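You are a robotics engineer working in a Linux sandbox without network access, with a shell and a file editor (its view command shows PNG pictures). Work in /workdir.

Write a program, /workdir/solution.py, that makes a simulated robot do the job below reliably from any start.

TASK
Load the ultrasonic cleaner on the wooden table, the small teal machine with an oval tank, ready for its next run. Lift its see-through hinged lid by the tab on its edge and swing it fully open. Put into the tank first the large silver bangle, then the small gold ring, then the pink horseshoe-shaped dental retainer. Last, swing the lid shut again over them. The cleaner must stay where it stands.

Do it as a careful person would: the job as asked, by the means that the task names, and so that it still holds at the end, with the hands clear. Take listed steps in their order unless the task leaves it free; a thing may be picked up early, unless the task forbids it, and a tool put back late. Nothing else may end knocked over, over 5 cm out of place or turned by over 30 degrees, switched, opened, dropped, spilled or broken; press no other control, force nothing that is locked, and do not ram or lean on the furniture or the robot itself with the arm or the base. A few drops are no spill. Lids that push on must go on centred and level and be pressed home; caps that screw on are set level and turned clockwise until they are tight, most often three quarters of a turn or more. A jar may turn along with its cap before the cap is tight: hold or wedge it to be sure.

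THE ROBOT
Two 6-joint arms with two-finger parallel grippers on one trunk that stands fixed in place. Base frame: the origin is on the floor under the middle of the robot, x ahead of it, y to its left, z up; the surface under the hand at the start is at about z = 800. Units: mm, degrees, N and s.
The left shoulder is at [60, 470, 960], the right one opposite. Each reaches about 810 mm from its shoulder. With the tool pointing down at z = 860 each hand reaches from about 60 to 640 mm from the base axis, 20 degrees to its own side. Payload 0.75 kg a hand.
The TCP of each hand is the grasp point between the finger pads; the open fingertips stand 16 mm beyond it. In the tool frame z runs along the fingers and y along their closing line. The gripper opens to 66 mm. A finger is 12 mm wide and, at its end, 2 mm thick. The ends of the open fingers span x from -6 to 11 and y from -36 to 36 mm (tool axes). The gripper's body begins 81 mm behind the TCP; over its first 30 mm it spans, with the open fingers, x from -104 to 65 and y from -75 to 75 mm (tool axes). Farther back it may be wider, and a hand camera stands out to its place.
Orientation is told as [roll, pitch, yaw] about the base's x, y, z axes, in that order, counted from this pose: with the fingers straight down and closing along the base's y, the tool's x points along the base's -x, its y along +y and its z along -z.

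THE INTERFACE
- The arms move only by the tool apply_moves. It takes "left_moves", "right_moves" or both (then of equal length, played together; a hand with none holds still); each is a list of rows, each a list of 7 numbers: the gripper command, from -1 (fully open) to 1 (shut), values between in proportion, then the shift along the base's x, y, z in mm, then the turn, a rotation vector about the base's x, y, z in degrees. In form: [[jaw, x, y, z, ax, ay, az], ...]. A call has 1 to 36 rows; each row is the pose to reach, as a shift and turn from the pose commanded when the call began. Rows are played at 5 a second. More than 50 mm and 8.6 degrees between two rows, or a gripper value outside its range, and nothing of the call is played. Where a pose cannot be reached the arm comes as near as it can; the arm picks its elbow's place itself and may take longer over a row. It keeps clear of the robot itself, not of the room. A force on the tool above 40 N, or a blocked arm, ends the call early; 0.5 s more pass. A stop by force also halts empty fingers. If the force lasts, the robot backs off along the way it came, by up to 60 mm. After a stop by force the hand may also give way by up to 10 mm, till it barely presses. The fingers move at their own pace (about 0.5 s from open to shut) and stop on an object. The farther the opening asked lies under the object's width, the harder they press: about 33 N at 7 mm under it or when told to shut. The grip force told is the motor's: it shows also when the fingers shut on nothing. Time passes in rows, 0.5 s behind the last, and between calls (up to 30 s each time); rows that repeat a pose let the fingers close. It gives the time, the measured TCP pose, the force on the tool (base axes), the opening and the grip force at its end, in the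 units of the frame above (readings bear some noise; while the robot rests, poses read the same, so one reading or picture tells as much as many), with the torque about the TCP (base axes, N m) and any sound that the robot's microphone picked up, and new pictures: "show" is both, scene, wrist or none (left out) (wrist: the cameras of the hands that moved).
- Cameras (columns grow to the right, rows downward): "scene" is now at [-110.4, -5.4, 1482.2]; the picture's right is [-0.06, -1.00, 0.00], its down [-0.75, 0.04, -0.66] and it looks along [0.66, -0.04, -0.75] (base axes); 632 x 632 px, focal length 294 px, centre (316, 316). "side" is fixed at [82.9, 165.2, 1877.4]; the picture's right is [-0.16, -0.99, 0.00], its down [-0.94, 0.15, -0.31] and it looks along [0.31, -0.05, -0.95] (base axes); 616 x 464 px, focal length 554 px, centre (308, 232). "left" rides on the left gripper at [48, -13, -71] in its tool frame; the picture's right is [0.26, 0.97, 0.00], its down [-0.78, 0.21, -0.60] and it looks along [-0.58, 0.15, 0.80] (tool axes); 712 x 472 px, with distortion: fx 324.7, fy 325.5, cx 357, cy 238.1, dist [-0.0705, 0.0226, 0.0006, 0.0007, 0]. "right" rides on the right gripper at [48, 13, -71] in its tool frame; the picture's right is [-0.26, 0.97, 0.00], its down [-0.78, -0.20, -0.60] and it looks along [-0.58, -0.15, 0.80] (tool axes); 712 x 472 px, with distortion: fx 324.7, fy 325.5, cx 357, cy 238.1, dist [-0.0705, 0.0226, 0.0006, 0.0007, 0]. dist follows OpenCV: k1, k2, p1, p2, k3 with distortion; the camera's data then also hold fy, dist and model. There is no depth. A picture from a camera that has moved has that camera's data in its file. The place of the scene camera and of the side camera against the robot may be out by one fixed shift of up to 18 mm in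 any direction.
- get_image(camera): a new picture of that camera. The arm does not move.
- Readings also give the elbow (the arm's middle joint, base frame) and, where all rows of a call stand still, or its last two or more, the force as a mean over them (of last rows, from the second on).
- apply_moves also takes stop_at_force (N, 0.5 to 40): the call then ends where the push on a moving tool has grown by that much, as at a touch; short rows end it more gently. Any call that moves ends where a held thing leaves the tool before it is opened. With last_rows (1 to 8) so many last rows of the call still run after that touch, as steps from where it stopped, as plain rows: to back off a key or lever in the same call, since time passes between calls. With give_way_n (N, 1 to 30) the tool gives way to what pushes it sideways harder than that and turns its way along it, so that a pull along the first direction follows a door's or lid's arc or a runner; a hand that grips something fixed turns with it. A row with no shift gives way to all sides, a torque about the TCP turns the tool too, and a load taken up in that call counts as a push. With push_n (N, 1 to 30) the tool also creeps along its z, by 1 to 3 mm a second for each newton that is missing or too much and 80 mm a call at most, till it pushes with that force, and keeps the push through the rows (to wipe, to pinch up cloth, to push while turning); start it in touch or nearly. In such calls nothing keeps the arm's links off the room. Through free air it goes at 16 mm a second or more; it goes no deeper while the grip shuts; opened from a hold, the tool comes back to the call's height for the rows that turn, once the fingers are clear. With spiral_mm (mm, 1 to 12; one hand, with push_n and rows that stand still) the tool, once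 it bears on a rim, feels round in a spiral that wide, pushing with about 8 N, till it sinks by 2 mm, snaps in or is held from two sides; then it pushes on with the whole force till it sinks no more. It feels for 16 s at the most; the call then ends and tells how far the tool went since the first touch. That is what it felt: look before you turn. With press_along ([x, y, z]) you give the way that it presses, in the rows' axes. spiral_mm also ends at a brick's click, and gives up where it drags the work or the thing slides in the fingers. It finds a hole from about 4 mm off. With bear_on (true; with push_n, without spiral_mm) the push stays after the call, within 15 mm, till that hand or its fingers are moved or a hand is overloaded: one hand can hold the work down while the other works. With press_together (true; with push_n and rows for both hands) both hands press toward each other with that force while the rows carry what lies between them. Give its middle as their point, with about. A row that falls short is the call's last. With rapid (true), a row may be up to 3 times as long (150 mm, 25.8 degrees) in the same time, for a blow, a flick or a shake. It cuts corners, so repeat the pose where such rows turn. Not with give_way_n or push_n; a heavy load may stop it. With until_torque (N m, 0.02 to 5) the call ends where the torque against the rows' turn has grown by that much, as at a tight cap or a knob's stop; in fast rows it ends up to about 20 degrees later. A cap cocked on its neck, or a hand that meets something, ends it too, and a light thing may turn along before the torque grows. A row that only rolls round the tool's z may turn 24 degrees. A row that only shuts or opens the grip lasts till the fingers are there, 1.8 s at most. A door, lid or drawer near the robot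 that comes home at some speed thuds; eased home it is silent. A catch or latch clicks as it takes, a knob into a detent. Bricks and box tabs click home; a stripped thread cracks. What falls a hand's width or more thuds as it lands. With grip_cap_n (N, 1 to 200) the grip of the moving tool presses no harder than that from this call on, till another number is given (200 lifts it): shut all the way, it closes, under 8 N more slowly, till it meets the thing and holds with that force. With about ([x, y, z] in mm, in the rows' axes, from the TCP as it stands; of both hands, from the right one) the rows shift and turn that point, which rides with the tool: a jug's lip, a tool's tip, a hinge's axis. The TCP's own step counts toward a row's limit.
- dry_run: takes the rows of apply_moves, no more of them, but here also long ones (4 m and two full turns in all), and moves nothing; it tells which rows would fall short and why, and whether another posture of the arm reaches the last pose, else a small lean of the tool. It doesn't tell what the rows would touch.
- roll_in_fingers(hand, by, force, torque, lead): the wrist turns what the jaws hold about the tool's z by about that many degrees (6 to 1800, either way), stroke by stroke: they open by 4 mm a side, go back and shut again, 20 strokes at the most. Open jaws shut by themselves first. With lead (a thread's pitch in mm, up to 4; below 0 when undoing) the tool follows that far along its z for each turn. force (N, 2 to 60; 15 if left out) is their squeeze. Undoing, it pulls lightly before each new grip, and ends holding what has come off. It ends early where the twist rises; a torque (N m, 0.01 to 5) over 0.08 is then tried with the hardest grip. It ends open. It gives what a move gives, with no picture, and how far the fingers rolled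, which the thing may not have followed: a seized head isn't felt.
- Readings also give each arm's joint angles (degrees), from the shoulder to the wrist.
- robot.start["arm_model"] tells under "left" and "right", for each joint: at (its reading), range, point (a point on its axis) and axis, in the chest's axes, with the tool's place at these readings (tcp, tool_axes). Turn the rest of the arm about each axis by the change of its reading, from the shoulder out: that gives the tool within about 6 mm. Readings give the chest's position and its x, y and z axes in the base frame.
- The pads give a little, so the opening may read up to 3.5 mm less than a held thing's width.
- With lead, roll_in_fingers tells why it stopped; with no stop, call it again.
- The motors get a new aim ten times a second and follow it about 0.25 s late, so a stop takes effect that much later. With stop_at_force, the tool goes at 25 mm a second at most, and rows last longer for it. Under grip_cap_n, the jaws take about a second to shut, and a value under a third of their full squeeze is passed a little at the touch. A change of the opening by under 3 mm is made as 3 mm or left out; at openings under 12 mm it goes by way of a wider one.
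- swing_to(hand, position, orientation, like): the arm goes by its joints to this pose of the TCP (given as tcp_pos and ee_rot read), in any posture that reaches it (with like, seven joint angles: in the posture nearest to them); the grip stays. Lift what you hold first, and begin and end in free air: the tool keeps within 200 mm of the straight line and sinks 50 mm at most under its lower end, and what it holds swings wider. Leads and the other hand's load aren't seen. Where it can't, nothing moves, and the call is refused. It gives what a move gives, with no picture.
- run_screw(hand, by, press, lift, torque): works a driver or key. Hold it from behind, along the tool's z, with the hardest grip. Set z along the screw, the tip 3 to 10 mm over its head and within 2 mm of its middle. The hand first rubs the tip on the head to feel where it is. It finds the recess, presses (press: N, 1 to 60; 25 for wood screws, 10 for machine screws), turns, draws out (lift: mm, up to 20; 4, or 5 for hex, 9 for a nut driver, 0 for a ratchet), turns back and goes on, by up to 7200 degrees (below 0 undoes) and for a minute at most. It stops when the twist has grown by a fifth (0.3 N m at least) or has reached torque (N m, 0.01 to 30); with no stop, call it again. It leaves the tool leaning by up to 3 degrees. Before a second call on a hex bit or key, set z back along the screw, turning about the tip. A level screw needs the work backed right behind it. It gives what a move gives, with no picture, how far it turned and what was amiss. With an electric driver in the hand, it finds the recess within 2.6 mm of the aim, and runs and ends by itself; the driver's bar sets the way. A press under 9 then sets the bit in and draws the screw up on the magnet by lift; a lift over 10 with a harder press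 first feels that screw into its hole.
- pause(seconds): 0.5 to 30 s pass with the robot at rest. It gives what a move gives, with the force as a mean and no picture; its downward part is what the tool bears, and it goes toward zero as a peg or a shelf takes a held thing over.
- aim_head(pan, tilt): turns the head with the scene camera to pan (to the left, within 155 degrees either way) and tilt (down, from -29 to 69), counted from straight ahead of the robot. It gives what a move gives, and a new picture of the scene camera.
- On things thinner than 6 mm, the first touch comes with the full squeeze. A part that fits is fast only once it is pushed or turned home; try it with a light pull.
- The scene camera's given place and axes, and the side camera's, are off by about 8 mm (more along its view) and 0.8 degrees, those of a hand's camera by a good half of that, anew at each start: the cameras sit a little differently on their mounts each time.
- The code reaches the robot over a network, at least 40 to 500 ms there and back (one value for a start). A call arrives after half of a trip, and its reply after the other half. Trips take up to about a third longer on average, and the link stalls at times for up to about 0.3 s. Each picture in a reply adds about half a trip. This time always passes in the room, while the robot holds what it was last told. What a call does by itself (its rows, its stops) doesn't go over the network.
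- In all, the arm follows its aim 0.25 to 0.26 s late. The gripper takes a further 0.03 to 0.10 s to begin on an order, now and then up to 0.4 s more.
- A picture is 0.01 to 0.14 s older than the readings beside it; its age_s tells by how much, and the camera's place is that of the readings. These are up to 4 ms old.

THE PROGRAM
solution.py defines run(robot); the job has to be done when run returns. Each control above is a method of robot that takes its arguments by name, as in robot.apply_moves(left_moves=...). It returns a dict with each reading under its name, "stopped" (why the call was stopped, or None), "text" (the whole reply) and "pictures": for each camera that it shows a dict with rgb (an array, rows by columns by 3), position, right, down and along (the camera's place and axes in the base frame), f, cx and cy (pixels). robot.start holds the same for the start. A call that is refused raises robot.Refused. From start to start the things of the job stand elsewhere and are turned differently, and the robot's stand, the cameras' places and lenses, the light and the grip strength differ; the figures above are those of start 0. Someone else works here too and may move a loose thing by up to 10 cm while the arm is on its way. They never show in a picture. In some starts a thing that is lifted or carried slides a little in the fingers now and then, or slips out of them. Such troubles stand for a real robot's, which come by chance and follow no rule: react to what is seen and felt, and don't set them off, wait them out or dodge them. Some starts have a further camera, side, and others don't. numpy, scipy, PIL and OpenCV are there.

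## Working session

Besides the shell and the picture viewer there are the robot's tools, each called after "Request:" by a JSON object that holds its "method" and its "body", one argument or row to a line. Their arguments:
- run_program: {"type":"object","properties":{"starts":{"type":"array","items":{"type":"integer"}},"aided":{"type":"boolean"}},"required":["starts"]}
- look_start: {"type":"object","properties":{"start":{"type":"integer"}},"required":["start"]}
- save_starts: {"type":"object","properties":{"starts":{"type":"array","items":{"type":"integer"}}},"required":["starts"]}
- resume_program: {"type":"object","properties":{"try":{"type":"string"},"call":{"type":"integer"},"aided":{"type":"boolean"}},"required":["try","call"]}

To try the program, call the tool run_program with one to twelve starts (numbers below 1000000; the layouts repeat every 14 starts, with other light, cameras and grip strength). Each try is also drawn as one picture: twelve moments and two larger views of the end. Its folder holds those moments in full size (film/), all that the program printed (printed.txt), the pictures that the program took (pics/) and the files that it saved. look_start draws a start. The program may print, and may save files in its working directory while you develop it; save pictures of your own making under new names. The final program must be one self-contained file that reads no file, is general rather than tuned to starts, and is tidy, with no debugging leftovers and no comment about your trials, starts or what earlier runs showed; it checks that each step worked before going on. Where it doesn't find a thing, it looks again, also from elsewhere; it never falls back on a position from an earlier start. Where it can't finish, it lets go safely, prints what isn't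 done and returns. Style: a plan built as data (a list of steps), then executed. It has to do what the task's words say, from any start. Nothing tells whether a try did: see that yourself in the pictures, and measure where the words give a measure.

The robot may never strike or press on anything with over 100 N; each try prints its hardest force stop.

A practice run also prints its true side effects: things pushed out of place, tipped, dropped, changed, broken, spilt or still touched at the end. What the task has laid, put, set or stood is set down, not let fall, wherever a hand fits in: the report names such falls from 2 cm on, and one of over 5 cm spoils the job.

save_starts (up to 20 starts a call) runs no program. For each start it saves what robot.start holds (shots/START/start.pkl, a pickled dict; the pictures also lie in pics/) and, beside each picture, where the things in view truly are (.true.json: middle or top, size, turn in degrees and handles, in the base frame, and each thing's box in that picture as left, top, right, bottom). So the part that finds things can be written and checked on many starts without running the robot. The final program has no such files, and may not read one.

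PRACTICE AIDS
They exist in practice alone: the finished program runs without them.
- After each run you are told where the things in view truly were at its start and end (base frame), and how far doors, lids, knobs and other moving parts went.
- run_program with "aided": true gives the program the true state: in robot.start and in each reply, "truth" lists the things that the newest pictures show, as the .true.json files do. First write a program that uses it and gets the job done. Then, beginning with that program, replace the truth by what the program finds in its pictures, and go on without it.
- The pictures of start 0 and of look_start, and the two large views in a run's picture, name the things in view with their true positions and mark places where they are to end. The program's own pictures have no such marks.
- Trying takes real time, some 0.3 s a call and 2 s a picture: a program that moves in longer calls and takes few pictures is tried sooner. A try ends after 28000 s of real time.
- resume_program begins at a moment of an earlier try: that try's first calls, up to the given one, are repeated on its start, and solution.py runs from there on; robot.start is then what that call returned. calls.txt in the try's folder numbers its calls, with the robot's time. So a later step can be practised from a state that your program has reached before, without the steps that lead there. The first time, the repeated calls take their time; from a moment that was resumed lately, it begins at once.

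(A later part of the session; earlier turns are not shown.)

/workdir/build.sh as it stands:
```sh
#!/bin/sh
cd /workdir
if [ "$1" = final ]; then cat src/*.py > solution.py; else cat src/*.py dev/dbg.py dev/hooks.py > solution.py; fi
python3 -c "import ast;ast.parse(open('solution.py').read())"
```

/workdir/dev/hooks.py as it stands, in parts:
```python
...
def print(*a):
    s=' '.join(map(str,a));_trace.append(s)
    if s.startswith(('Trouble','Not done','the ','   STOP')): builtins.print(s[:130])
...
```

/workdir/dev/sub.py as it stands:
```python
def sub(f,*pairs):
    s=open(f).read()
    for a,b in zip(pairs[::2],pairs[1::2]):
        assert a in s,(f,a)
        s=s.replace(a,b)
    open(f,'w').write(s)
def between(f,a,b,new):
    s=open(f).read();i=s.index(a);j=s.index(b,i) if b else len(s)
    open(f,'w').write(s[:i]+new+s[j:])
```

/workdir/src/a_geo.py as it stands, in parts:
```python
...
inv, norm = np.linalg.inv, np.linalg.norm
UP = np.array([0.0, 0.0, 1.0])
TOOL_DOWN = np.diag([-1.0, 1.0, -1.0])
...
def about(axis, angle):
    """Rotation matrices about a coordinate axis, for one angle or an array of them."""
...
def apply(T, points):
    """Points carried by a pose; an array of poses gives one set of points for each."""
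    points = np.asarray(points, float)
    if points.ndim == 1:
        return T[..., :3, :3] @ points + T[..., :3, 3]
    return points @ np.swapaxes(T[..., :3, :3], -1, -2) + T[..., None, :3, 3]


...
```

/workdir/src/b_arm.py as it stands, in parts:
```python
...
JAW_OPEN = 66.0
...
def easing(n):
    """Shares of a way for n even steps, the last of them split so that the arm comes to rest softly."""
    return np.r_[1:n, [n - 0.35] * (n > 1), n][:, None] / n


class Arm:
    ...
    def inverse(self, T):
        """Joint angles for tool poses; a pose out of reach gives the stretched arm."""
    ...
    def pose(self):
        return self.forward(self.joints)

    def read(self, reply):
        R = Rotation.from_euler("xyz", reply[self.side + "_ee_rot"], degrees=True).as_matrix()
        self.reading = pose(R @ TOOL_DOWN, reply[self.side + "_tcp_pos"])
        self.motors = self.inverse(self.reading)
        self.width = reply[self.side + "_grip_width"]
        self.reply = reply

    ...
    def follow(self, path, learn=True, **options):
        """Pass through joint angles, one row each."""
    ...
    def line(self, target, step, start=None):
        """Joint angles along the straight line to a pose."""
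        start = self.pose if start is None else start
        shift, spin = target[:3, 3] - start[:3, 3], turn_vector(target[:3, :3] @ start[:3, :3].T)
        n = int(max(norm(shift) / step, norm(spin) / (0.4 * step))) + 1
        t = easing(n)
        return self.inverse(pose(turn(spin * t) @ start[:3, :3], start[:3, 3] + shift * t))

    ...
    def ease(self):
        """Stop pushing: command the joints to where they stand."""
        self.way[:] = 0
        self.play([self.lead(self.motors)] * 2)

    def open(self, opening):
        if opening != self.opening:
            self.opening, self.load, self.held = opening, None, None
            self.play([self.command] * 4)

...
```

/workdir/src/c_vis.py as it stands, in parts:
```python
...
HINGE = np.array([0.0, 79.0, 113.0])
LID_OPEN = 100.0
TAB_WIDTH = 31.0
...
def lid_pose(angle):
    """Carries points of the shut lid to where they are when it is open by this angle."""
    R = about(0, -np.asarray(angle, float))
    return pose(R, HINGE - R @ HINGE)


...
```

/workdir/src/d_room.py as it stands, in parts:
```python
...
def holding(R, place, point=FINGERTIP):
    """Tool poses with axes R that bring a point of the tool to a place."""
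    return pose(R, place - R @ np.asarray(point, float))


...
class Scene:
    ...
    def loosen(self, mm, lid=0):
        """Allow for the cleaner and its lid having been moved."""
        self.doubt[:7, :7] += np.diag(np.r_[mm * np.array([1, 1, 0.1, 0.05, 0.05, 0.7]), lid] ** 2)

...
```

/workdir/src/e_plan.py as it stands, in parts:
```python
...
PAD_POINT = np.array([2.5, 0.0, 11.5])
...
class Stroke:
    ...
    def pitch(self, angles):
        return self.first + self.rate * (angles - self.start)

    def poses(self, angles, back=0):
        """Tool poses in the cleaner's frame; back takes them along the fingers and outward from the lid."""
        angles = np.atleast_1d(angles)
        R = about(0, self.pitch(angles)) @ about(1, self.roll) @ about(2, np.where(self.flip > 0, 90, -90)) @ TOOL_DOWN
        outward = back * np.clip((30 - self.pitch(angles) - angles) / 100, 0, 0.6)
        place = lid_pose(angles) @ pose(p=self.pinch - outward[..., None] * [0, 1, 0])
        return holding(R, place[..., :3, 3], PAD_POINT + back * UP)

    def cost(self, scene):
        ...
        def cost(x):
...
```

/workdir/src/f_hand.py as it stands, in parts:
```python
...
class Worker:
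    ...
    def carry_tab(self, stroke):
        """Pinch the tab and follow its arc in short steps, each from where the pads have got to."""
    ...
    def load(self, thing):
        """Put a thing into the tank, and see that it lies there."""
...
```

View /workdir/v/a.png

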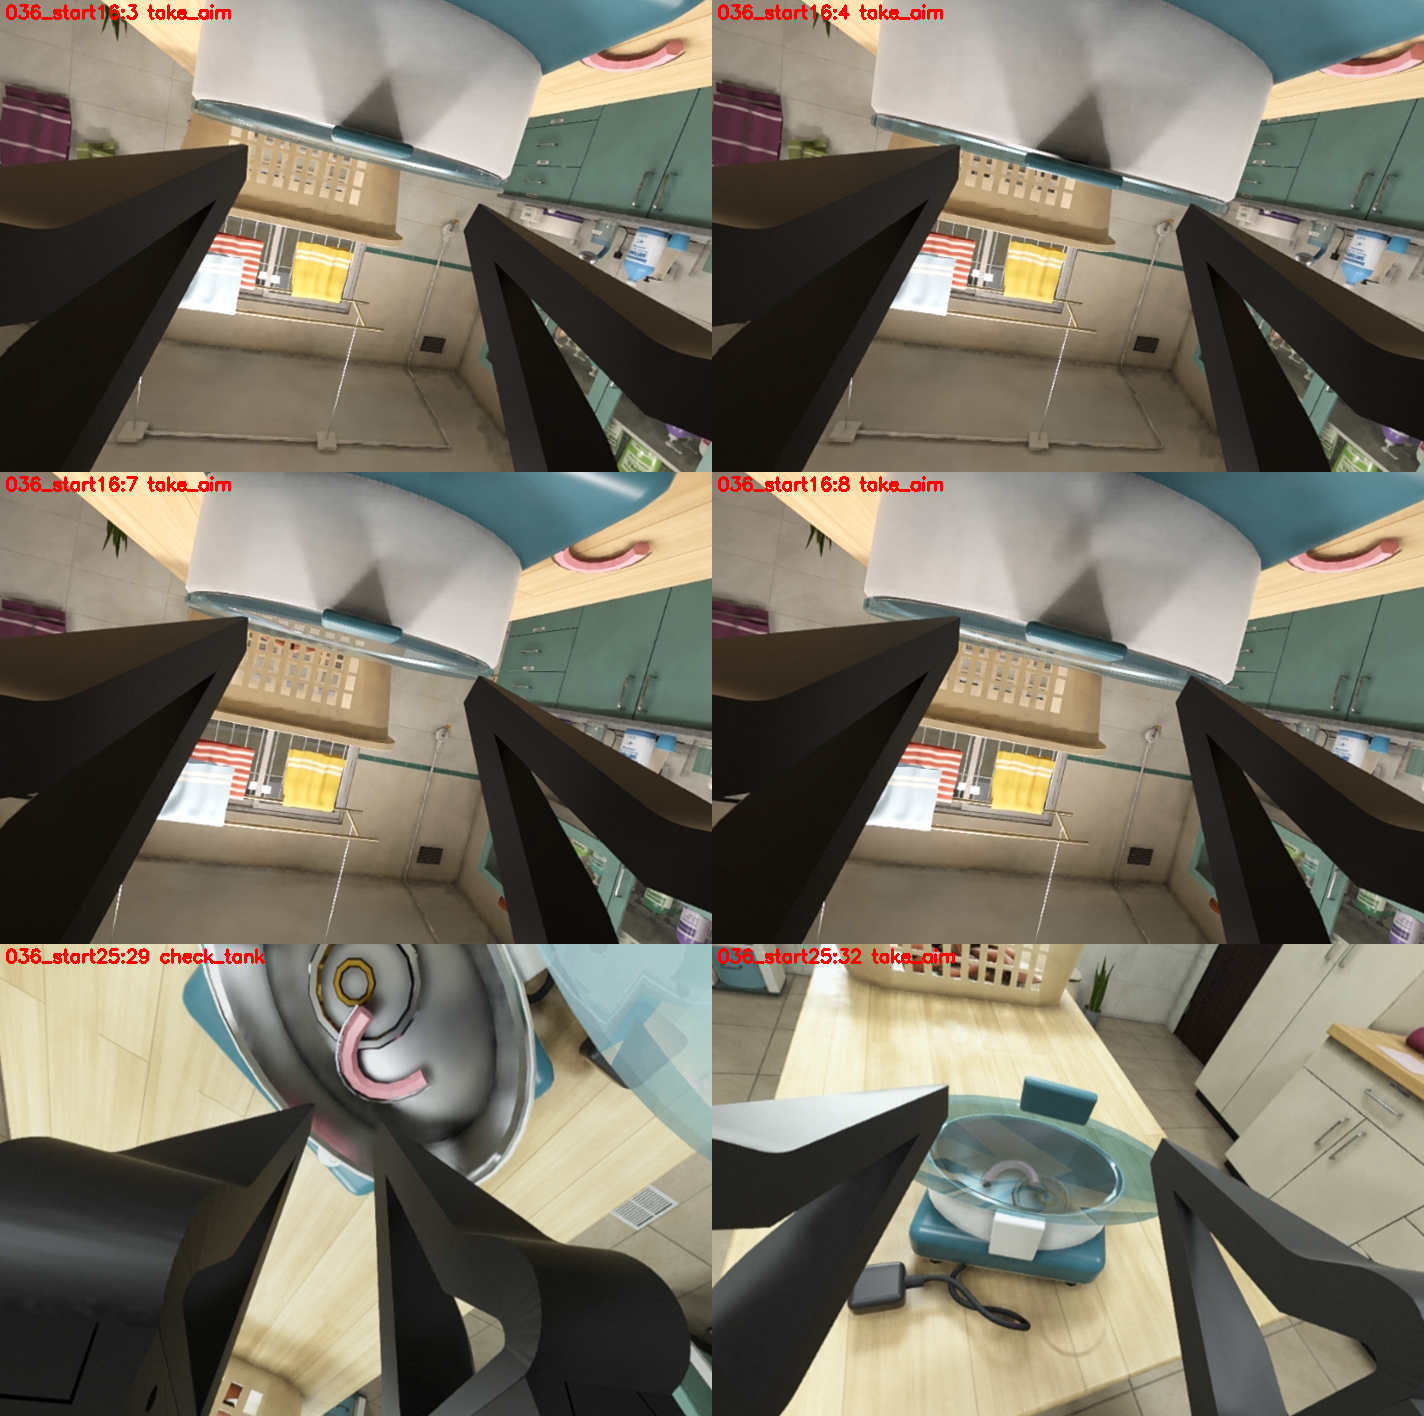

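Request:
{"method": "run_program", "body": {
  "starts": [16],
  "aided": true
}}

```text
start 16: the program ran to its end; ended at 73 s after 34 calls; force stops 0; side effects: none; picture: runs/037_start16/film.png
truly, at the start (base frame, mm): ultrasonic cleaner lid middle [467.0, 48.0, 914.0], turned to -0.0 degrees (shut 0.0, open 100.0); silver bangle middle [328.0, -210.0, 803.0], turned -174.0 degrees; ultrasonic cleaner middle [454.0, 47.0, 855.0], turned -85.0 degrees; gold ring middle [492.0, -87.0, 802.0], turned -147.0 degrees; dental retainer middle [487.0, 220.0, 805.0], turned -54.0 degrees; ultrasonic start button middle [394.0, -4.0, 859.0], slid to -0.0 (shut 0.0, open 4.0)
truly, at the end (base frame, mm): ultrasonic cleaner lid middle [545.0, 57.0, 979.0], turned to 96.5 degrees (shut 0.0, open 100.0); silver bangle middle [328.0, -210.0, 803.0], turned -174.0 degrees; ultrasonic cleaner middle [457.0, 49.0, 855.0], turned -85.0 degrees; gold ring middle [492.0, -87.0, 802.0], turned -147.0 degrees; dental retainer middle [487.0, 220.0, 805.0], turned -54.0 degrees; ultrasonic start button middle [397.0, -2.0, 859.0], slid to -0.0 (shut 0.0, open 4.0); ultrasonic cleaner plug middle [660.0, 26.0, 821.0], turned 2.0 degrees; ultrasonic cleaner cord middle [614.0, -41.0, 816.0]
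truly, parts that move: ultrasonic cleaner lid turns from 0 (shut) to 100 (open) degrees: -0 at the start, -0 to 100 on the way, 96.5 at the end; ultrasonic start button slides from 0 (shut) to 4 (open) mm: -0 at the start, -0 to -0 on the way, -0 at the end
```

```bash
cd /workdir && sed -n '9,60p' runs/037_start16/trace.txt | cut -c1-200
```

```text
Done: find the cleaner
t=31 stroke left 0->100 [58.4 59.9  0.7  0. ] cost 31
  #3 near left share 0.57 n 206 clear 010 lid -0.0 [-3.8 -0.8 -0.8] [0.5 0.5 0.3] (-0.0, [454.0, 47.0, 855.0], -85.0, 0)
  #4 near left share 0.65 n 244 clear 110 lid -0.5 [ 0.4  2.6 -3.7] [-3.9  0.1 -0.6] (-0.0, [454.0, 47.0, 855.0], -85.0, 0)
  grip 31.7 [-3.4, 5.5, 3.2] 19.8
  pinched [-1.5  1.1 -0.8]
    step el 7.1 (goal 10.1) radial 0.3 x -0.2 f [  6.1   1.6 -10.1] (6.2, [454.0, 46.0, 855.0], -84.0, 0)
    step el 17.9 (goal 19.2) radial 0.6 x -0.2 f [ 1.4 -1.  -9.7] (17.3, [454.0, 46.0, 855.0], -85.0, 0)
    step el 27.4 (goal 28.3) radial 0.7 x 0.1 f [ 3.6 -1.3 -8.6] (27.0, [454.0, 46.0, 855.0], -85.0, 0)
    step el 37.9 (goal 37.3) radial 0.4 x 0.1 f [ 0.8 -2.8 -8.3] (37.7, [454.0, 46.0, 855.0], -84.0, 0)
    step el 45.9 (goal 46.4) radial 0.4 x 0.1 f [-16.2  -7.3  -3. ] (45.8, [454.0, 46.0, 855.0], -84.0, 0)
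    step el 56.3 (goal 55.5) radial 0.3 x 0.6 f [-20.   -7.4  -4.6] (56.5, [454.0, 46.0, 855.0], -84.0, 0)
    step el 63.6 (goal 64.6) radial -0.1 x 0.2 f [-16.4 -10.3  -4.5] (63.7, [454.0, 47.0, 855.0], -84.0, 0)
    step el 73.8 (goal 73.7) radial -0.2 x -0.0 f [-16.2 -10.5  -6. ] (74.1, [455.0, 47.0, 855.0], -84.0, 0)
    step el 81.7 (goal 82.8) radial -0.1 x -0.3 f [-18.3 -12.4  -6.2] (82.0, [455.0, 47.0, 855.0], -84.0, 0)
    step el 91.9 (goal 91.9) radial -0.3 x -1.0 f [-18.9 -13.8  -6.9] (92.2, [455.0, 47.0, 855.0], -84.0, 0)
    step el 100.5 (goal 101.0) radial 0.0 x 0.2 f [-21.  -17.   -6.2] (100.0, [456.0, 48.0, 855.0], -84.0, 0)
    step el 101.7 (goal 101.5) radial 0.2 x -0.5 f [-6.9 -9.  -1.5] (100.0, [458.0, 49.0, 856.0], -85.0, 0)
  carried to 100.0 width 31.6 pinch [  1.3 -52.2 115.2] miss [-1.6 -0.7  0.1]
  #5 near left share 0.90 n 352 clear 111 lid 97.7 [-0.3 -0.6 -0.8] [ 0.3  0.3 -0.2] (96.5, [457.0, 49.0, 855.0], -85.0, 0)
  inspected: lid 97.6 +- 0.5 [451.8  49.7 799.8] -84.2
Done: swing the lid fully open
t=73
```

```bash
cd /workdir && tail -12 runs/037_start16/calls.txt; cat > solution.py <<'EOF'
def run(robot):
    for r in (robot.start, robot.get_image(camera="left"), robot.pause(seconds=2)):
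        t={x['name']:x for x in r.get('truth') or []}
        print(t.get('ultrasonic cleaner lid',{}).get('now'),t.get('ultrasonic cleaner',{}).get('centre'),r.get('left_tcp_pos'),r.get('left_ee_rot'),r.get('left_grip_width'),r.get('left_wrist_force'))
EOF
```

```text
23 54.9 s apply_moves
24 56.2 s apply_moves
25 57.6 s apply_moves
26 59.0 s apply_moves
27 60.4 s apply_moves
28 61.7 s apply_moves
29 63.1 s apply_moves
30 64.1 s apply_moves
31 65.8 s apply_moves
32 67.8 s apply_moves
33 72.4 s apply_moves
34 73.2 s apply_moves
```

Request:
{"method": "resume_program", "body": {
  "try": "037_start16",
  "call": 30,
  "aided": true
}}

```text
start 16: the program ran to its end; ended at 67 s after 2 calls; force stops 0; side effects: ultrasonic lid is still touched; picture: runs/038_start16/film.png
truly, at the start (base frame, mm): ultrasonic cleaner lid middle [467.0, 48.0, 914.0], turned to -0.0 degrees (shut 0.0, open 100.0); silver bangle middle [328.0, -210.0, 803.0], turned -174.0 degrees; ultrasonic cleaner middle [454.0, 47.0, 855.0], turned -85.0 degrees; gold ring middle [492.0, -87.0, 802.0], turned -147.0 degrees; dental retainer middle [487.0, 220.0, 805.0], turned -54.0 degrees; ultrasonic start button middle [394.0, -4.0, 859.0], slid to -0.0 (shut 0.0, open 4.0)
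truly, at the end (base frame, mm): ultrasonic cleaner lid middle [550.0, 58.0, 978.0], turned to 100.0 degrees (shut 0.0, open 100.0); silver bangle middle [328.0, -210.0, 803.0], turned -174.0 degrees; ultrasonic cleaner middle [458.0, 49.0, 855.0], turned -85.0 degrees; gold ring middle [492.0, -87.0, 802.0], turned -147.0 degrees; dental retainer middle [487.0, 220.0, 805.0], turned -54.0 degrees; ultrasonic cleaner plug middle [660.0, 26.0, 821.0], turned 2.0 degrees; ultrasonic start button middle [397.0, -2.0, 860.0], slid to -0.0 (shut 0.0, open 4.0); ultrasonic cleaner cord middle [614.0, -41.0, 816.0]
truly, parts that move: ultrasonic cleaner lid turns from 0 (shut) to 100 (open) degrees: -0 at the start, -0 to 100 on the way, 100 at the end; ultrasonic start button slides from 0 (shut) to 4 (open) mm: -0 at the start, -0 to -0 on the way, -0 at the end
100.0 [458.0, 49.0, 855.0] [551.5, 56.9, 1047.0] [-1.5, -59.3, 5.7] 31.6 [12.6, -20.1, 6.5]
100.0 [458.0, 49.0, 855.0] None None None None
100.0 [458.0, 49.0, 855.0] [551.2, 56.9, 1047.0] [-1.5, -59.4, 5.7] 31.6 [10.4, -16.2, 5.0]
```

Request:
{"method": "resume_program", "body": {
  "try": "037_start16",
  "call": 31,
  "aided": true
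}}

```text
start 16: the program ran to its end; ended at 69 s after 2 calls; force stops 0; side effects: none; picture: runs/039_start16/film.png
truly, at the start (base frame, mm): ultrasonic cleaner lid middle [467.0, 48.0, 914.0], turned to -0.0 degrees (shut 0.0, open 100.0); silver bangle middle [328.0, -210.0, 803.0], turned -174.0 degrees; ultrasonic cleaner middle [454.0, 47.0, 855.0], turned -85.0 degrees; gold ring middle [492.0, -87.0, 802.0], turned -147.0 degrees; dental retainer middle [487.0, 220.0, 805.0], turned -54.0 degrees; ultrasonic start button middle [394.0, -4.0, 859.0], slid to -0.0 (shut 0.0, open 4.0)
truly, at the end (base frame, mm): ultrasonic cleaner lid middle [548.0, 57.0, 978.0], turned to 99.1 degrees (shut 0.0, open 100.0); silver bangle middle [328.0, -210.0, 803.0], turned -174.0 degrees; ultrasonic cleaner middle [457.0, 49.0, 855.0], turned -85.0 degrees; gold ring middle [492.0, -87.0, 802.0], turned -147.0 degrees; dental retainer middle [487.0, 220.0, 805.0], turned -54.0 degrees; ultrasonic cleaner plug middle [660.0, 26.0, 821.0], turned 2.0 degrees; ultrasonic start button middle [397.0, -2.0, 859.0], slid to -0.0 (shut 0.0, open 4.0); ultrasonic cleaner cord middle [614.0, -41.0, 816.0]
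truly, parts that move: ultrasonic cleaner lid turns from 0 (shut) to 100 (open) degrees: -0 at the start, -0 to 100 on the way, 99.1 at the end; ultrasonic start button slides from 0 (shut) to 4 (open) mm: -0 at the start, -0 to -0 on the way, -0 at the end
99.1 [457.0, 49.0, 855.0] [551.0, 57.4, 1044.5] [-1.3, -59.2, 5.7] 65.6 [10.4, -15.5, 3.4]
99.1 [457.0, 49.0, 855.0] None None None None
99.1 [457.0, 49.0, 855.0] [551.0, 57.5, 1044.5] [-1.3, -59.2, 5.6] 65.6 [8.4, -12.2, 3.0]
```

Request:
{"method": "resume_program", "body": {
  "try": "037_start16",
  "call": 32,
  "aided": true
}}

```text
start 16: the program ran to its end; ended at 70 s after 2 calls; force stops 0; side effects: none; picture: runs/040_start16/film.png
truly, at the start (base frame, mm): ultrasonic cleaner lid middle [467.0, 48.0, 914.0], turned to -0.0 degrees (shut 0.0, open 100.0); silver bangle middle [328.0, -210.0, 803.0], turned -174.0 degrees; ultrasonic cleaner middle [454.0, 47.0, 855.0], turned -85.0 degrees; gold ring middle [492.0, -87.0, 802.0], turned -147.0 degrees; dental retainer middle [487.0, 220.0, 805.0], turned -54.0 degrees; ultrasonic start button middle [394.0, -4.0, 859.0], slid to -0.0 (shut 0.0, open 4.0)
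truly, at the end (base frame, mm): ultrasonic cleaner lid middle [545.0, 57.0, 979.0], turned to 96.5 degrees (shut 0.0, open 100.0); silver bangle middle [328.0, -210.0, 803.0], turned -174.0 degrees; ultrasonic cleaner middle [457.0, 49.0, 855.0], turned -85.0 degrees; gold ring middle [492.0, -87.0, 802.0], turned -147.0 degrees; dental retainer middle [487.0, 220.0, 805.0], turned -54.0 degrees; ultrasonic start button middle [397.0, -2.0, 859.0], slid to -0.0 (shut 0.0, open 4.0); ultrasonic cleaner plug middle [660.0, 26.0, 821.0], turned 2.0 degrees; ultrasonic cleaner cord middle [614.0, -41.0, 816.0]
truly, parts that move: ultrasonic cleaner lid turns from 0 (shut) to 100 (open) degrees: -0 at the start, -0 to 100 on the way, 96.5 at the end; ultrasonic start button slides from 0 (shut) to 4 (open) mm: -0 at the start, -0 to -0 on the way, -0 at the end
96.5 [457.0, 49.0, 855.0] [513.6, 53.7, 1064.1] [-0.8, -59.1, 5.5] 65.6 [14.5, -20.4, 1.7]
96.5 [457.0, 49.0, 855.0] None None None None
96.5 [457.0, 49.0, 855.0] [512.4, 53.5, 1064.9] [-0.7, -59.2, 5.4] 65.6 [11.8, -16.9, 1.8]
```

```bash
cd /workdir && sed -n '20,52p' runs/036_start16/calls.txt | tr '\n' ';'; cat > solution.py <<'EOF'
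def run(robot):
    r=robot.start
    t={x['name']:x for x in r.get('truth') or []};c=t.get('ultrasonic cleaner',{})
    print(t.get('ultrasonic cleaner lid',{}).get('now'),c.get('centre'),c.get('tilt'),r.get('left_tcp_pos'),r.get('left_ee_rot'),r.get('left_grip_width'),r.get('left_wrist_force'))
EOF
```

```text
20 53.9 s apply_moves;21 54.7 s apply_moves;22 56.6 s apply_moves;23 57.3 s apply_moves;24 64.4 s apply_moves;25 65.1 s apply_moves;26 66.8 s apply_moves;27 67.6 s apply_moves;28 69.3 s apply_moves;29 72.6 s apply_moves;30 74.0 s apply_moves;31 75.3 s apply_moves;32 76.8 s apply_moves;33 78.2 s apply_moves;34 79.5 s apply_moves;35 80.9 s apply_moves;36 82.2 s apply_moves;37 83.6 s apply_moves;38 85.1 s apply_moves;39 86.5 s apply_moves;40 88.1 s apply_moves;41 89.4 s apply_moves;42 90.4 s apply_moves;43 91.9 s apply_moves;44 94.1 s apply_moves;45 98.3 s apply_moves;46 99.1 s apply_moves;47 105.0 s apply_moves;48 112.2 s apply_moves;49 112.9 s apply_moves;50 116.1 s apply_moves;51 117.8 s apply_moves;52 118.6 s apply_moves;
```

Request:
{"method": "resume_program", "body": {
  "try": "036_start16",
  "call": 29,
  "aided": true
}}

```text
start 16: the program ran to its end; ended at 73 s after 0 calls; force stops 0; side effects: ultrasonic lid is still touched; picture: runs/041_start16/film.png
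truly, at the start (base frame, mm): ultrasonic cleaner lid middle [467.0, 48.0, 914.0], turned to -0.0 degrees (shut 0.0, open 100.0); silver bangle middle [328.0, -210.0, 803.0], turned -174.0 degrees; ultrasonic cleaner middle [454.0, 47.0, 855.0], turned -85.0 degrees; gold ring middle [492.0, -87.0, 802.0], turned -147.0 degrees; dental retainer middle [487.0, 220.0, 805.0], turned -54.0 degrees; ultrasonic start button middle [394.0, -4.0, 859.0], slid to -0.0 (shut 0.0, open 4.0)
truly, at the end (base frame, mm): ultrasonic cleaner lid middle [467.0, 47.0, 914.0], turned to -0.0 degrees (shut 0.0, open 100.0); silver bangle middle [328.0, -210.0, 803.0], turned -174.0 degrees; ultrasonic cleaner middle [454.0, 46.0, 855.0], turned -84.0 degrees; gold ring middle [492.0, -87.0, 802.0], turned -147.0 degrees; dental retainer middle [487.0, 220.0, 805.0], turned -54.0 degrees; ultrasonic start button middle [394.0, -5.0, 859.0], slid to -0.0 (shut 0.0, open 4.0); ultrasonic cleaner cord middle [612.0, -42.0, 816.0]; ultrasonic cleaner plug middle [660.0, 26.0, 821.0], turned 1.0 degrees
truly, parts that move: ultrasonic cleaner lid turns from 0 (shut) to 100 (open) degrees: -0 at the start, -0 to -0 on the way, -0 at the end; ultrasonic start button slides from 0 (shut) to 4 (open) mm: -0 at the start, -0 to -0 on the way, -0 at the end
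-0.0 [454.0, 46.0, 855.0] 0 [392.7, 41.5, 916.9] [-1.3, -56.6, 6.2] 31.7 [-3.1, 8.7, 2.8]
```

Request:
{"method": "resume_program", "body": {
  "try": "036_start16",
  "call": 34,
  "aided": true
}}

```text
start 16: the program ran to its end; ended at 80 s after 0 calls; force stops 0; side effects: ultrasonic lid is still touched; picture: runs/042_start16/film.png
truly, at the start (base frame, mm): ultrasonic cleaner lid middle [467.0, 48.0, 914.0], turned to -0.0 degrees (shut 0.0, open 100.0); silver bangle middle [328.0, -210.0, 803.0], turned -174.0 degrees; ultrasonic cleaner middle [454.0, 47.0, 855.0], turned -85.0 degrees; gold ring middle [492.0, -87.0, 802.0], turned -147.0 degrees; dental retainer middle [487.0, 220.0, 805.0], turned -54.0 degrees; ultrasonic start button middle [394.0, -4.0, 859.0], slid to -0.0 (shut 0.0, open 4.0)
truly, at the end (base frame, mm): ultrasonic cleaner lid middle [487.0, 49.0, 961.0], turned to 45.8 degrees (shut 0.0, open 100.0); silver bangle middle [328.0, -210.0, 803.0], turned -174.0 degrees; ultrasonic cleaner middle [454.0, 46.0, 855.0], turned -84.0 degrees; gold ring middle [492.0, -87.0, 802.0], turned -147.0 degrees; dental retainer middle [487.0, 220.0, 805.0], turned -54.0 degrees; ultrasonic start button middle [393.0, -5.0, 859.0], slid to -0.0 (shut 0.0, open 4.0); ultrasonic cleaner cord middle [612.0, -42.0, 816.0]; ultrasonic cleaner plug middle [660.0, 26.0, 821.0], turned 1.0 degrees
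truly, parts that move: ultrasonic cleaner lid turns from 0 (shut) to 100 (open) degrees: -0 at the start, -0 to 45.8 on the way, 45.8 at the end; ultrasonic start button slides from 0 (shut) to 4 (open) mm: -0 at the start, -0 to -0 on the way, -0 at the end
45.7 [454.0, 46.0, 855.0] 0 [432.8, 44.1, 1009.6] [-0.3, -57.6, 4.7] 31.7 [-3.7, 1.8, -7.5]
```

Request:
{"method": "resume_program", "body": {
  "try": "036_start16",
  "call": 37,
  "aided": true
}}

```text
start 16: the program ran to its end; ended at 84 s after 0 calls; force stops 0; side effects: ultrasonic lid is still touched; picture: runs/043_start16/film.png
truly, at the start (base frame, mm): ultrasonic cleaner lid middle [467.0, 48.0, 914.0], turned to -0.0 degrees (shut 0.0, open 100.0); silver bangle middle [328.0, -210.0, 803.0], turned -174.0 degrees; ultrasonic cleaner middle [454.0, 47.0, 855.0], turned -85.0 degrees; gold ring middle [492.0, -87.0, 802.0], turned -147.0 degrees; dental retainer middle [487.0, 220.0, 805.0], turned -54.0 degrees; ultrasonic start button middle [394.0, -4.0, 859.0], slid to -0.0 (shut 0.0, open 4.0)
truly, at the end (base frame, mm): ultrasonic cleaner lid middle [514.0, 51.0, 978.0], turned to 73.8 degrees (shut 0.0, open 100.0); silver bangle middle [328.0, -210.0, 803.0], turned -174.0 degrees; ultrasonic cleaner middle [454.0, 46.0, 856.0], turned -85.0 degrees; gold ring middle [492.0, -87.0, 802.0], turned -147.0 degrees; dental retainer middle [487.0, 220.0, 805.0], turned -54.0 degrees; ultrasonic start button middle [393.0, -5.0, 859.0], slid to -0.0 (shut 0.0, open 4.0); ultrasonic cleaner cord middle [613.0, -43.0, 818.0]; ultrasonic cleaner plug middle [660.0, 26.0, 821.0], turned 1.0 degrees
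truly, parts that move: ultrasonic cleaner lid turns from 0 (shut) to 100 (open) degrees: -0 at the start, -0 to 73.8 on the way, 73.8 at the end; ultrasonic start button slides from 0 (shut) to 4 (open) mm: -0 at the start, -0 to -0 on the way, -0 at the end
73.8 [454.0, 46.0, 856.0] 1 [484.3, 47.0, 1042.7] [-0.7, -58.4, 4.8] 31.9 [-13.4, 18.7, -7.9]
```

Request:
{"method": "resume_program", "body": {
  "try": "036_start16",
  "call": 39,
  "aided": true
}}

```text
start 16: the program ran to its end; ended at 87 s after 0 calls; force stops 0; side effects: ultrasonic lid is still touched; picture: runs/044_start16/film.png
truly, at the start (base frame, mm): ultrasonic cleaner lid middle [467.0, 48.0, 914.0], turned to -0.0 degrees (shut 0.0, open 100.0); silver bangle middle [328.0, -210.0, 803.0], turned -174.0 degrees; ultrasonic cleaner middle [454.0, 47.0, 855.0], turned -85.0 degrees; gold ring middle [492.0, -87.0, 802.0], turned -147.0 degrees; dental retainer middle [487.0, 220.0, 805.0], turned -54.0 degrees; ultrasonic start button middle [394.0, -4.0, 859.0], slid to -0.0 (shut 0.0, open 4.0)
truly, at the end (base frame, mm): ultrasonic cleaner lid middle [542.0, 52.0, 981.0], turned to 90.6 degrees (shut 0.0, open 100.0); silver bangle middle [328.0, -210.0, 803.0], turned -174.0 degrees; ultrasonic cleaner middle [463.0, 45.0, 856.0], turned -84.0 degrees; gold ring middle [492.0, -87.0, 802.0], turned -147.0 degrees; dental retainer middle [487.0, 220.0, 805.0], turned -54.0 degrees; ultrasonic start button middle [403.0, -7.0, 859.0], slid to -0.0 (shut 0.0, open 4.0); ultrasonic cleaner plug middle [661.0, 26.0, 821.0], turned 6.0 degrees; ultrasonic cleaner cord middle [621.0, -43.0, 819.0]
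truly, parts that move: ultrasonic cleaner lid turns from 0 (shut) to 100 (open) degrees: -0 at the start, -0 to 90.6 on the way, 90.6 at the end; ultrasonic start button slides from 0 (shut) to 4 (open) mm: -0 at the start, -0 to -0 on the way, -0 at the end
90.6 [463.0, 45.0, 856.0] 1 [527.4, 50.1, 1050.2] [-1.0, -58.9, 5.3] 31.7 [-14.1, 15.4, -7.3]
```

Request:
{"method": "resume_program", "body": {
  "try": "036_start16",
  "call": 41,
  "aided": true
}}

```text
start 16: the program ran to its end; ended at 89 s after 0 calls; force stops 0; side effects: ultrasonic lid is still touched; picture: runs/045_start16/film.png
truly, at the start (base frame, mm): ultrasonic cleaner lid middle [467.0, 48.0, 914.0], turned to -0.0 degrees (shut 0.0, open 100.0); silver bangle middle [328.0, -210.0, 803.0], turned -174.0 degrees; ultrasonic cleaner middle [454.0, 47.0, 855.0], turned -85.0 degrees; gold ring middle [492.0, -87.0, 802.0], turned -147.0 degrees; dental retainer middle [487.0, 220.0, 805.0], turned -54.0 degrees; ultrasonic start button middle [394.0, -4.0, 859.0], slid to -0.0 (shut 0.0, open 4.0)
truly, at the end (base frame, mm): ultrasonic cleaner lid middle [560.0, 56.0, 981.0], turned to 94.5 degrees (shut 0.0, open 100.0); silver bangle middle [328.0, -210.0, 803.0], turned -174.0 degrees; ultrasonic cleaner middle [477.0, 47.0, 856.0], turned -84.0 degrees; gold ring middle [492.0, -87.0, 802.0], turned -147.0 degrees; dental retainer middle [487.0, 220.0, 805.0], turned -54.0 degrees; ultrasonic start button middle [417.0, -4.0, 859.0], slid to -0.0 (shut 0.0, open 4.0); ultrasonic cleaner plug middle [663.0, 28.0, 821.0], turned 14.0 degrees; ultrasonic cleaner cord middle [633.0, -40.0, 821.0]
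truly, parts that move: ultrasonic cleaner lid turns from 0 (shut) to 100 (open) degrees: -0 at the start, -0 to 94.5 on the way, 94.5 at the end; ultrasonic start button slides from 0 (shut) to 4 (open) mm: -0 at the start, -0 to -0 on the way, -0 at the end
94.5 [477.0, 47.0, 856.0] 1 [549.4, 54.6, 1050.3] [-2.1, -59.3, 6.3] 31.7 [-0.2, -5.3, 0.5]
```

```bash
cd /workdir && grep -n -B3 -A1 "353.1" runs/036_start25/calls.txt; cat > solution.py <<'EOF'
def run(robot):
    r=robot.start
    print(r['text'][:1500])
EOF
```

```text
135-135 347.2 s apply_moves
136-136 348.3 s apply_moves
137-137 351.2 s apply_moves
138:138 353.1 s apply_moves
139-139 354.3 s swing_to
```

Request:
{"method": "resume_program", "body": {
  "try": "036_start25",
  "call": 137,
  "aided": true
}}

```text
start 25: the program ran to its end; ended at 351 s after 0 calls; force stops 0; side effects: none; picture: runs/046_start25/film.png
truly, at the start (base frame, mm): ultrasonic cleaner lid middle [456.0, 55.0, 914.0], turned to -0.0 degrees (shut 0.0, open 100.0); silver bangle middle [381.0, -204.0, 803.0], turned -177.0 degrees; ultrasonic cleaner middle [468.0, 50.0, 855.0], turned 67.0 degrees; gold ring middle [456.0, -184.0, 802.0], turned 84.0 degrees; dental retainer middle [500.0, 223.0, 805.0], turned 72.0 degrees; ultrasonic cleaner cord middle [368.0, 111.0, 822.0]; ultrasonic cleaner plug middle [392.0, 189.0, 821.0], turned 0.0 degrees; ultrasonic start button middle [545.0, 66.0, 859.0], slid to -0.0 (shut 0.0, open 4.0)
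truly, at the end (base frame, mm): ultrasonic cleaner lid middle [379.0, 84.0, 978.0], turned to 100.0 degrees (shut 0.0, open 100.0); silver bangle middle [440.0, 38.0, 863.0], turned 150.0 degrees; ultrasonic cleaner middle [464.0, 50.0, 855.0], turned 68.0 degrees; gold ring middle [441.0, 32.0, 862.0], turned 47.0 degrees; dental retainer middle [472.0, 63.0, 869.0], turned -105.0 degrees; ultrasonic start button middle [541.0, 68.0, 859.0], slid to -0.0 (shut 0.0, open 4.0); ultrasonic cleaner cord middle [364.0, 110.0, 822.0]; ultrasonic cleaner plug middle [391.0, 188.0, 821.0], turned -3.0 degrees
truly, parts that move: ultrasonic cleaner lid turns from 0 (shut) to 100 (open) degrees: -0 at the start, -0 to 100 on the way, 100 at the end; ultrasonic start button slides from 0 (shut) to 4 (open) mm: -0 at the start, -0 to -0 on the way, -0 at the end
time_s: 351.2
left_tcp_pos: [468.7, 78.7, 989.3]
left_ee_rot: [-11.0, 9.2, 15.7]
left_wrist_force: [9.1, -6.6, 6.7]
left_mean force: [-3.76, 2.94, 1.58]
left_ft_torque: [0.15, 0.35, -0.11]
left_grip_width: 65.8
left_gripper_force: 0.1
left_joint angles: [38.9, 45.6, 0.0, 33.8, 13.9, 96.6, 57.5]
left_elbow: [259.1, 308.9, 1128.0]
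right_tcp_pos: [309.0, -466.7, 1166.3]
right_ee_rot: [0.4, -6.2, 0.5]
right_wrist_force: [1.7, -0.3, 0.6]
right_mean force: [1.45, 0.0, 0.59]
right_ft_torque: [0.03, 0.0, 0.0]
right_grip_width: 14.8
right_gripper_force: 0.0
right_joint angles: [0.4, -21.4, 0.0, 91.1, 0.5, 104.1, 0.0]
right_elbow: [6.0, -470.0, 1261.1]
left joints allow a turn about the tool's z of: [230.0, -110.0]
chest position: [0.0, 0.2, 960.1]
chest axes: [[1.0, 0.0, 0.0], [0.0, 1.0, 0.0], [0.0, 0.0, 1.0]]
head pan, tilt: [-0.1, 48.0]
```

Request:
{"method": "resume_program", "body": {
  "try": "036_start25",
  "call": 138,
  "aided": true
}}

```text
start 25: the program ran to its end; ended at 353 s after 0 calls; force stops 1, the hardest at 40 N; side effects: none; picture: runs/047_start25/film.png
truly, at the start (base frame, mm): ultrasonic cleaner lid middle [456.0, 55.0, 914.0], turned to -0.0 degrees (shut 0.0, open 100.0); silver bangle middle [381.0, -204.0, 803.0], turned -177.0 degrees; ultrasonic cleaner middle [468.0, 50.0, 855.0], turned 67.0 degrees; gold ring middle [456.0, -184.0, 802.0], turned 84.0 degrees; dental retainer middle [500.0, 223.0, 805.0], turned 72.0 degrees; ultrasonic cleaner cord middle [368.0, 111.0, 822.0]; ultrasonic cleaner plug middle [392.0, 189.0, 821.0], turned 0.0 degrees; ultrasonic start button middle [545.0, 66.0, 859.0], slid to -0.0 (shut 0.0, open 4.0)
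truly, at the end (base frame, mm): ultrasonic cleaner lid middle [379.0, 84.0, 978.0], turned to 100.0 degrees (shut 0.0, open 100.0); silver bangle middle [440.0, 38.0, 863.0], turned 150.0 degrees; ultrasonic cleaner middle [464.0, 50.0, 855.0], turned 68.0 degrees; gold ring middle [441.0, 32.0, 862.0], turned 47.0 degrees; dental retainer middle [472.0, 63.0, 869.0], turned -105.0 degrees; ultrasonic start button middle [541.0, 68.0, 859.0], slid to -0.0 (shut 0.0, open 4.0); ultrasonic cleaner cord middle [364.0, 110.0, 822.0]; ultrasonic cleaner plug middle [391.0, 188.0, 821.0], turned -3.0 degrees
truly, parts that move: ultrasonic cleaner lid turns from 0 (shut) to 100 (open) degrees: -0 at the start, -0 to 100 on the way, 100 at the end; ultrasonic start button slides from 0 (shut) to 4 (open) mm: -0 at the start, -0 to -0 on the way, -0 at the end
time_s: 353.1
left_tcp_pos: [468.3, 79.3, 1001.3]
left_ee_rot: [-12.2, 5.6, 11.1]
left_wrist_force: [-16.4, 13.3, -5.7]
left_ft_torque: [-0.02, -0.2, 0.03]
left_grip_width: 65.8
left_gripper_force: 0.1
left_joint angles: [39.5, 43.0, 0.0, 36.0, 12.1, 94.8, 52.9]
left_elbow: [252.0, 311.9, 1138.9]
right_tcp_pos: [309.2, -466.7, 1166.3]
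right_ee_rot: [0.4, -6.2, 0.5]
right_wrist_force: [3.4, 0.1, 5.6]
right_ft_torque: [0.01, 0.33, 0.0]
right_grip_width: 14.8
right_gripper_force: 0.1
right_joint angles: [0.4, -21.4, 0.0, 91.1, 0.5, 104.1, 0.0]
right_elbow: [6.0, -469.9, 1261.2]
left joints allow a turn about the tool's z of: [220.0, -120.0]
chest position: [0.0, 0.2, 960.1]
chest axes: [[1.0, 0.0, 0.0], [0.0, 1.0, 0.0], [0.0, 0.0, 1.0]]
head pan, tilt: [-0.1, 48.0]
stops so far: 1, the hardest at 40 N
stopped in row 3 (left hand): the force on the tool passed its limit at 40 N (the readings are from after the stop); the commanded pose is now the measured one
```

```bash
cd /workdir && cat > /tmp/ed.py <<'EOF'
exec(open('dev/sub.py').read())
f='src/e_plan.py'
between(f,'    def poses(self, angles, back=0):','    def cost(self, scene):','''    def poses(self, angles, back=0, outward=0):
        """Tool poses in the cleaner's frame; back takes them along the fingers, outward away from the hinge."""
        angles = np.atleast_1d(angles)
        R = about(0, self.pitch(angles)) @ about(1, self.roll) @ about(2, np.where(self.flip > 0, 90, -90)) @ TOOL_DOWN
        outward = outward + back * np.clip((30 - self.pitch(angles) - angles) / 100, 0, 0.6)
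        place = lid_pose(angles) @ pose(p=self.pinch - outward[..., None] * [0, 1, 0])
        return holding(R, place[..., :3, 3], PAD_POINT + back * UP)

''')
between(f,'    row = 28 if arm.load else 55',None,'''    row = 28 if arm.load else 55
    return np.concatenate([paced(start, via, row), paced(via, goal, row)])


def paced(start, goal, row):
    """Rows between joint angles, of about this length; shorter near a straight elbow, where speed reads as force."""
    row = min(row, max(min(start[2], goal[2]) - 10, 18))
    n = int(np.abs(goal - start) @ [11, 10, 8, 4, 4, 2] / row) + 1
    return start + (goal - start) * np.r_[[[0.35 / n]], easing(n)]
''')
f='src/f_hand.py'
between(f,'    def carry_tab(self, stroke):','    def load(self, thing):','''    def carry_tab(self, stroke):
        """Follow the tab's arc in short steps, each from where the pads have got to.

        Near the top they bear down on the lid a little, since a pull there would lift and drag the cleaner."""
        scene, arm = self.scene, stroke.arm

        def pads():
            return apply(inv(scene.cleaner) @ arm.pose, PAD_POINT)

        def elevation(point):
            return np.degrees(np.arctan2(point[2] - HINGE[2], HINGE[1] - point[1]))

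        stroke.pinch = apply(inv(lid_pose(scene.lid)), pads())
        end = {0: -1.5, LID_OPEN: LID_OPEN + 1}.get(stroke.end, stroke.end)
        stops = np.linspace(scene.lid, stroke.end, int(abs(stroke.end - scene.lid) / 10) + 2)
        for stop in [*stops[1:], end]:
            angles = np.linspace(scene.lid, stop, 5)[1:]
            stretch = norm((pads() - HINGE)[1:]) - norm((stroke.pinch - HINGE)[1:])
            outward = np.clip((angles - 60) / 25, 0, 1) * np.clip(stretch - 4, -8, -2)
            arm.lag_doubt[:, 0, 0] += 0.15 ** 2
            moved = arm.follow(arm.inverse(scene.cleaner @ stroke.poses(angles, outward=outward)), learn=stop < 68)
            scene.lid = float(np.clip(elevation(pads()) - elevation(stroke.pinch), 0, LID_OPEN))
            if not moved or abs(arm.width - TAB_WIDTH) > 4:
                arm.shunned.append(arm.joints)
                return

    def leave_tab(self, stroke):
        scene, arm = self.scene, stroke.arm
        arm.ease()
        arm.open(JAW_OPEN)
        scene.loosen(2, lid=3)
        scene.sure = False
        here, lifted, away = [scene.cleaner @ stroke.poses(scene.lid, *off)[0] for off in ((0, 0), (0, 9), (45, 9))]
        lifted, away = [pose(p=(T - here)[:3, 3]) @ arm.pose for T in (lifted, away)]
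        arm.follow(np.concatenate([arm.line(lifted, 5), arm.line(away, 8, lifted)]))

''')
EOF
python3 /tmp/ed.py; grep -n "unloaded" -r src; git -C /workdir status 2>/dev/null | head -1; ./build.sh; python3 - <<'EOF'
import numpy as np
print(np.r_[[[0.35/3]], np.r_[1:3,[2.65],3][:,None]/3])
EOF
```

```text
[[0.11666667]
 [0.33333333]
 [0.66666667]
 [0.88333333]
 [1.        ]]
```

```bash
cd /workdir && echo "PLAN=PLAN[:2]+PLAN[5:6]" >> solution.py; tail -2 solution.py
```

```text
_hook(Arm,'follow',_step)
PLAN=PLAN[:2]+PLAN[5:6]
```

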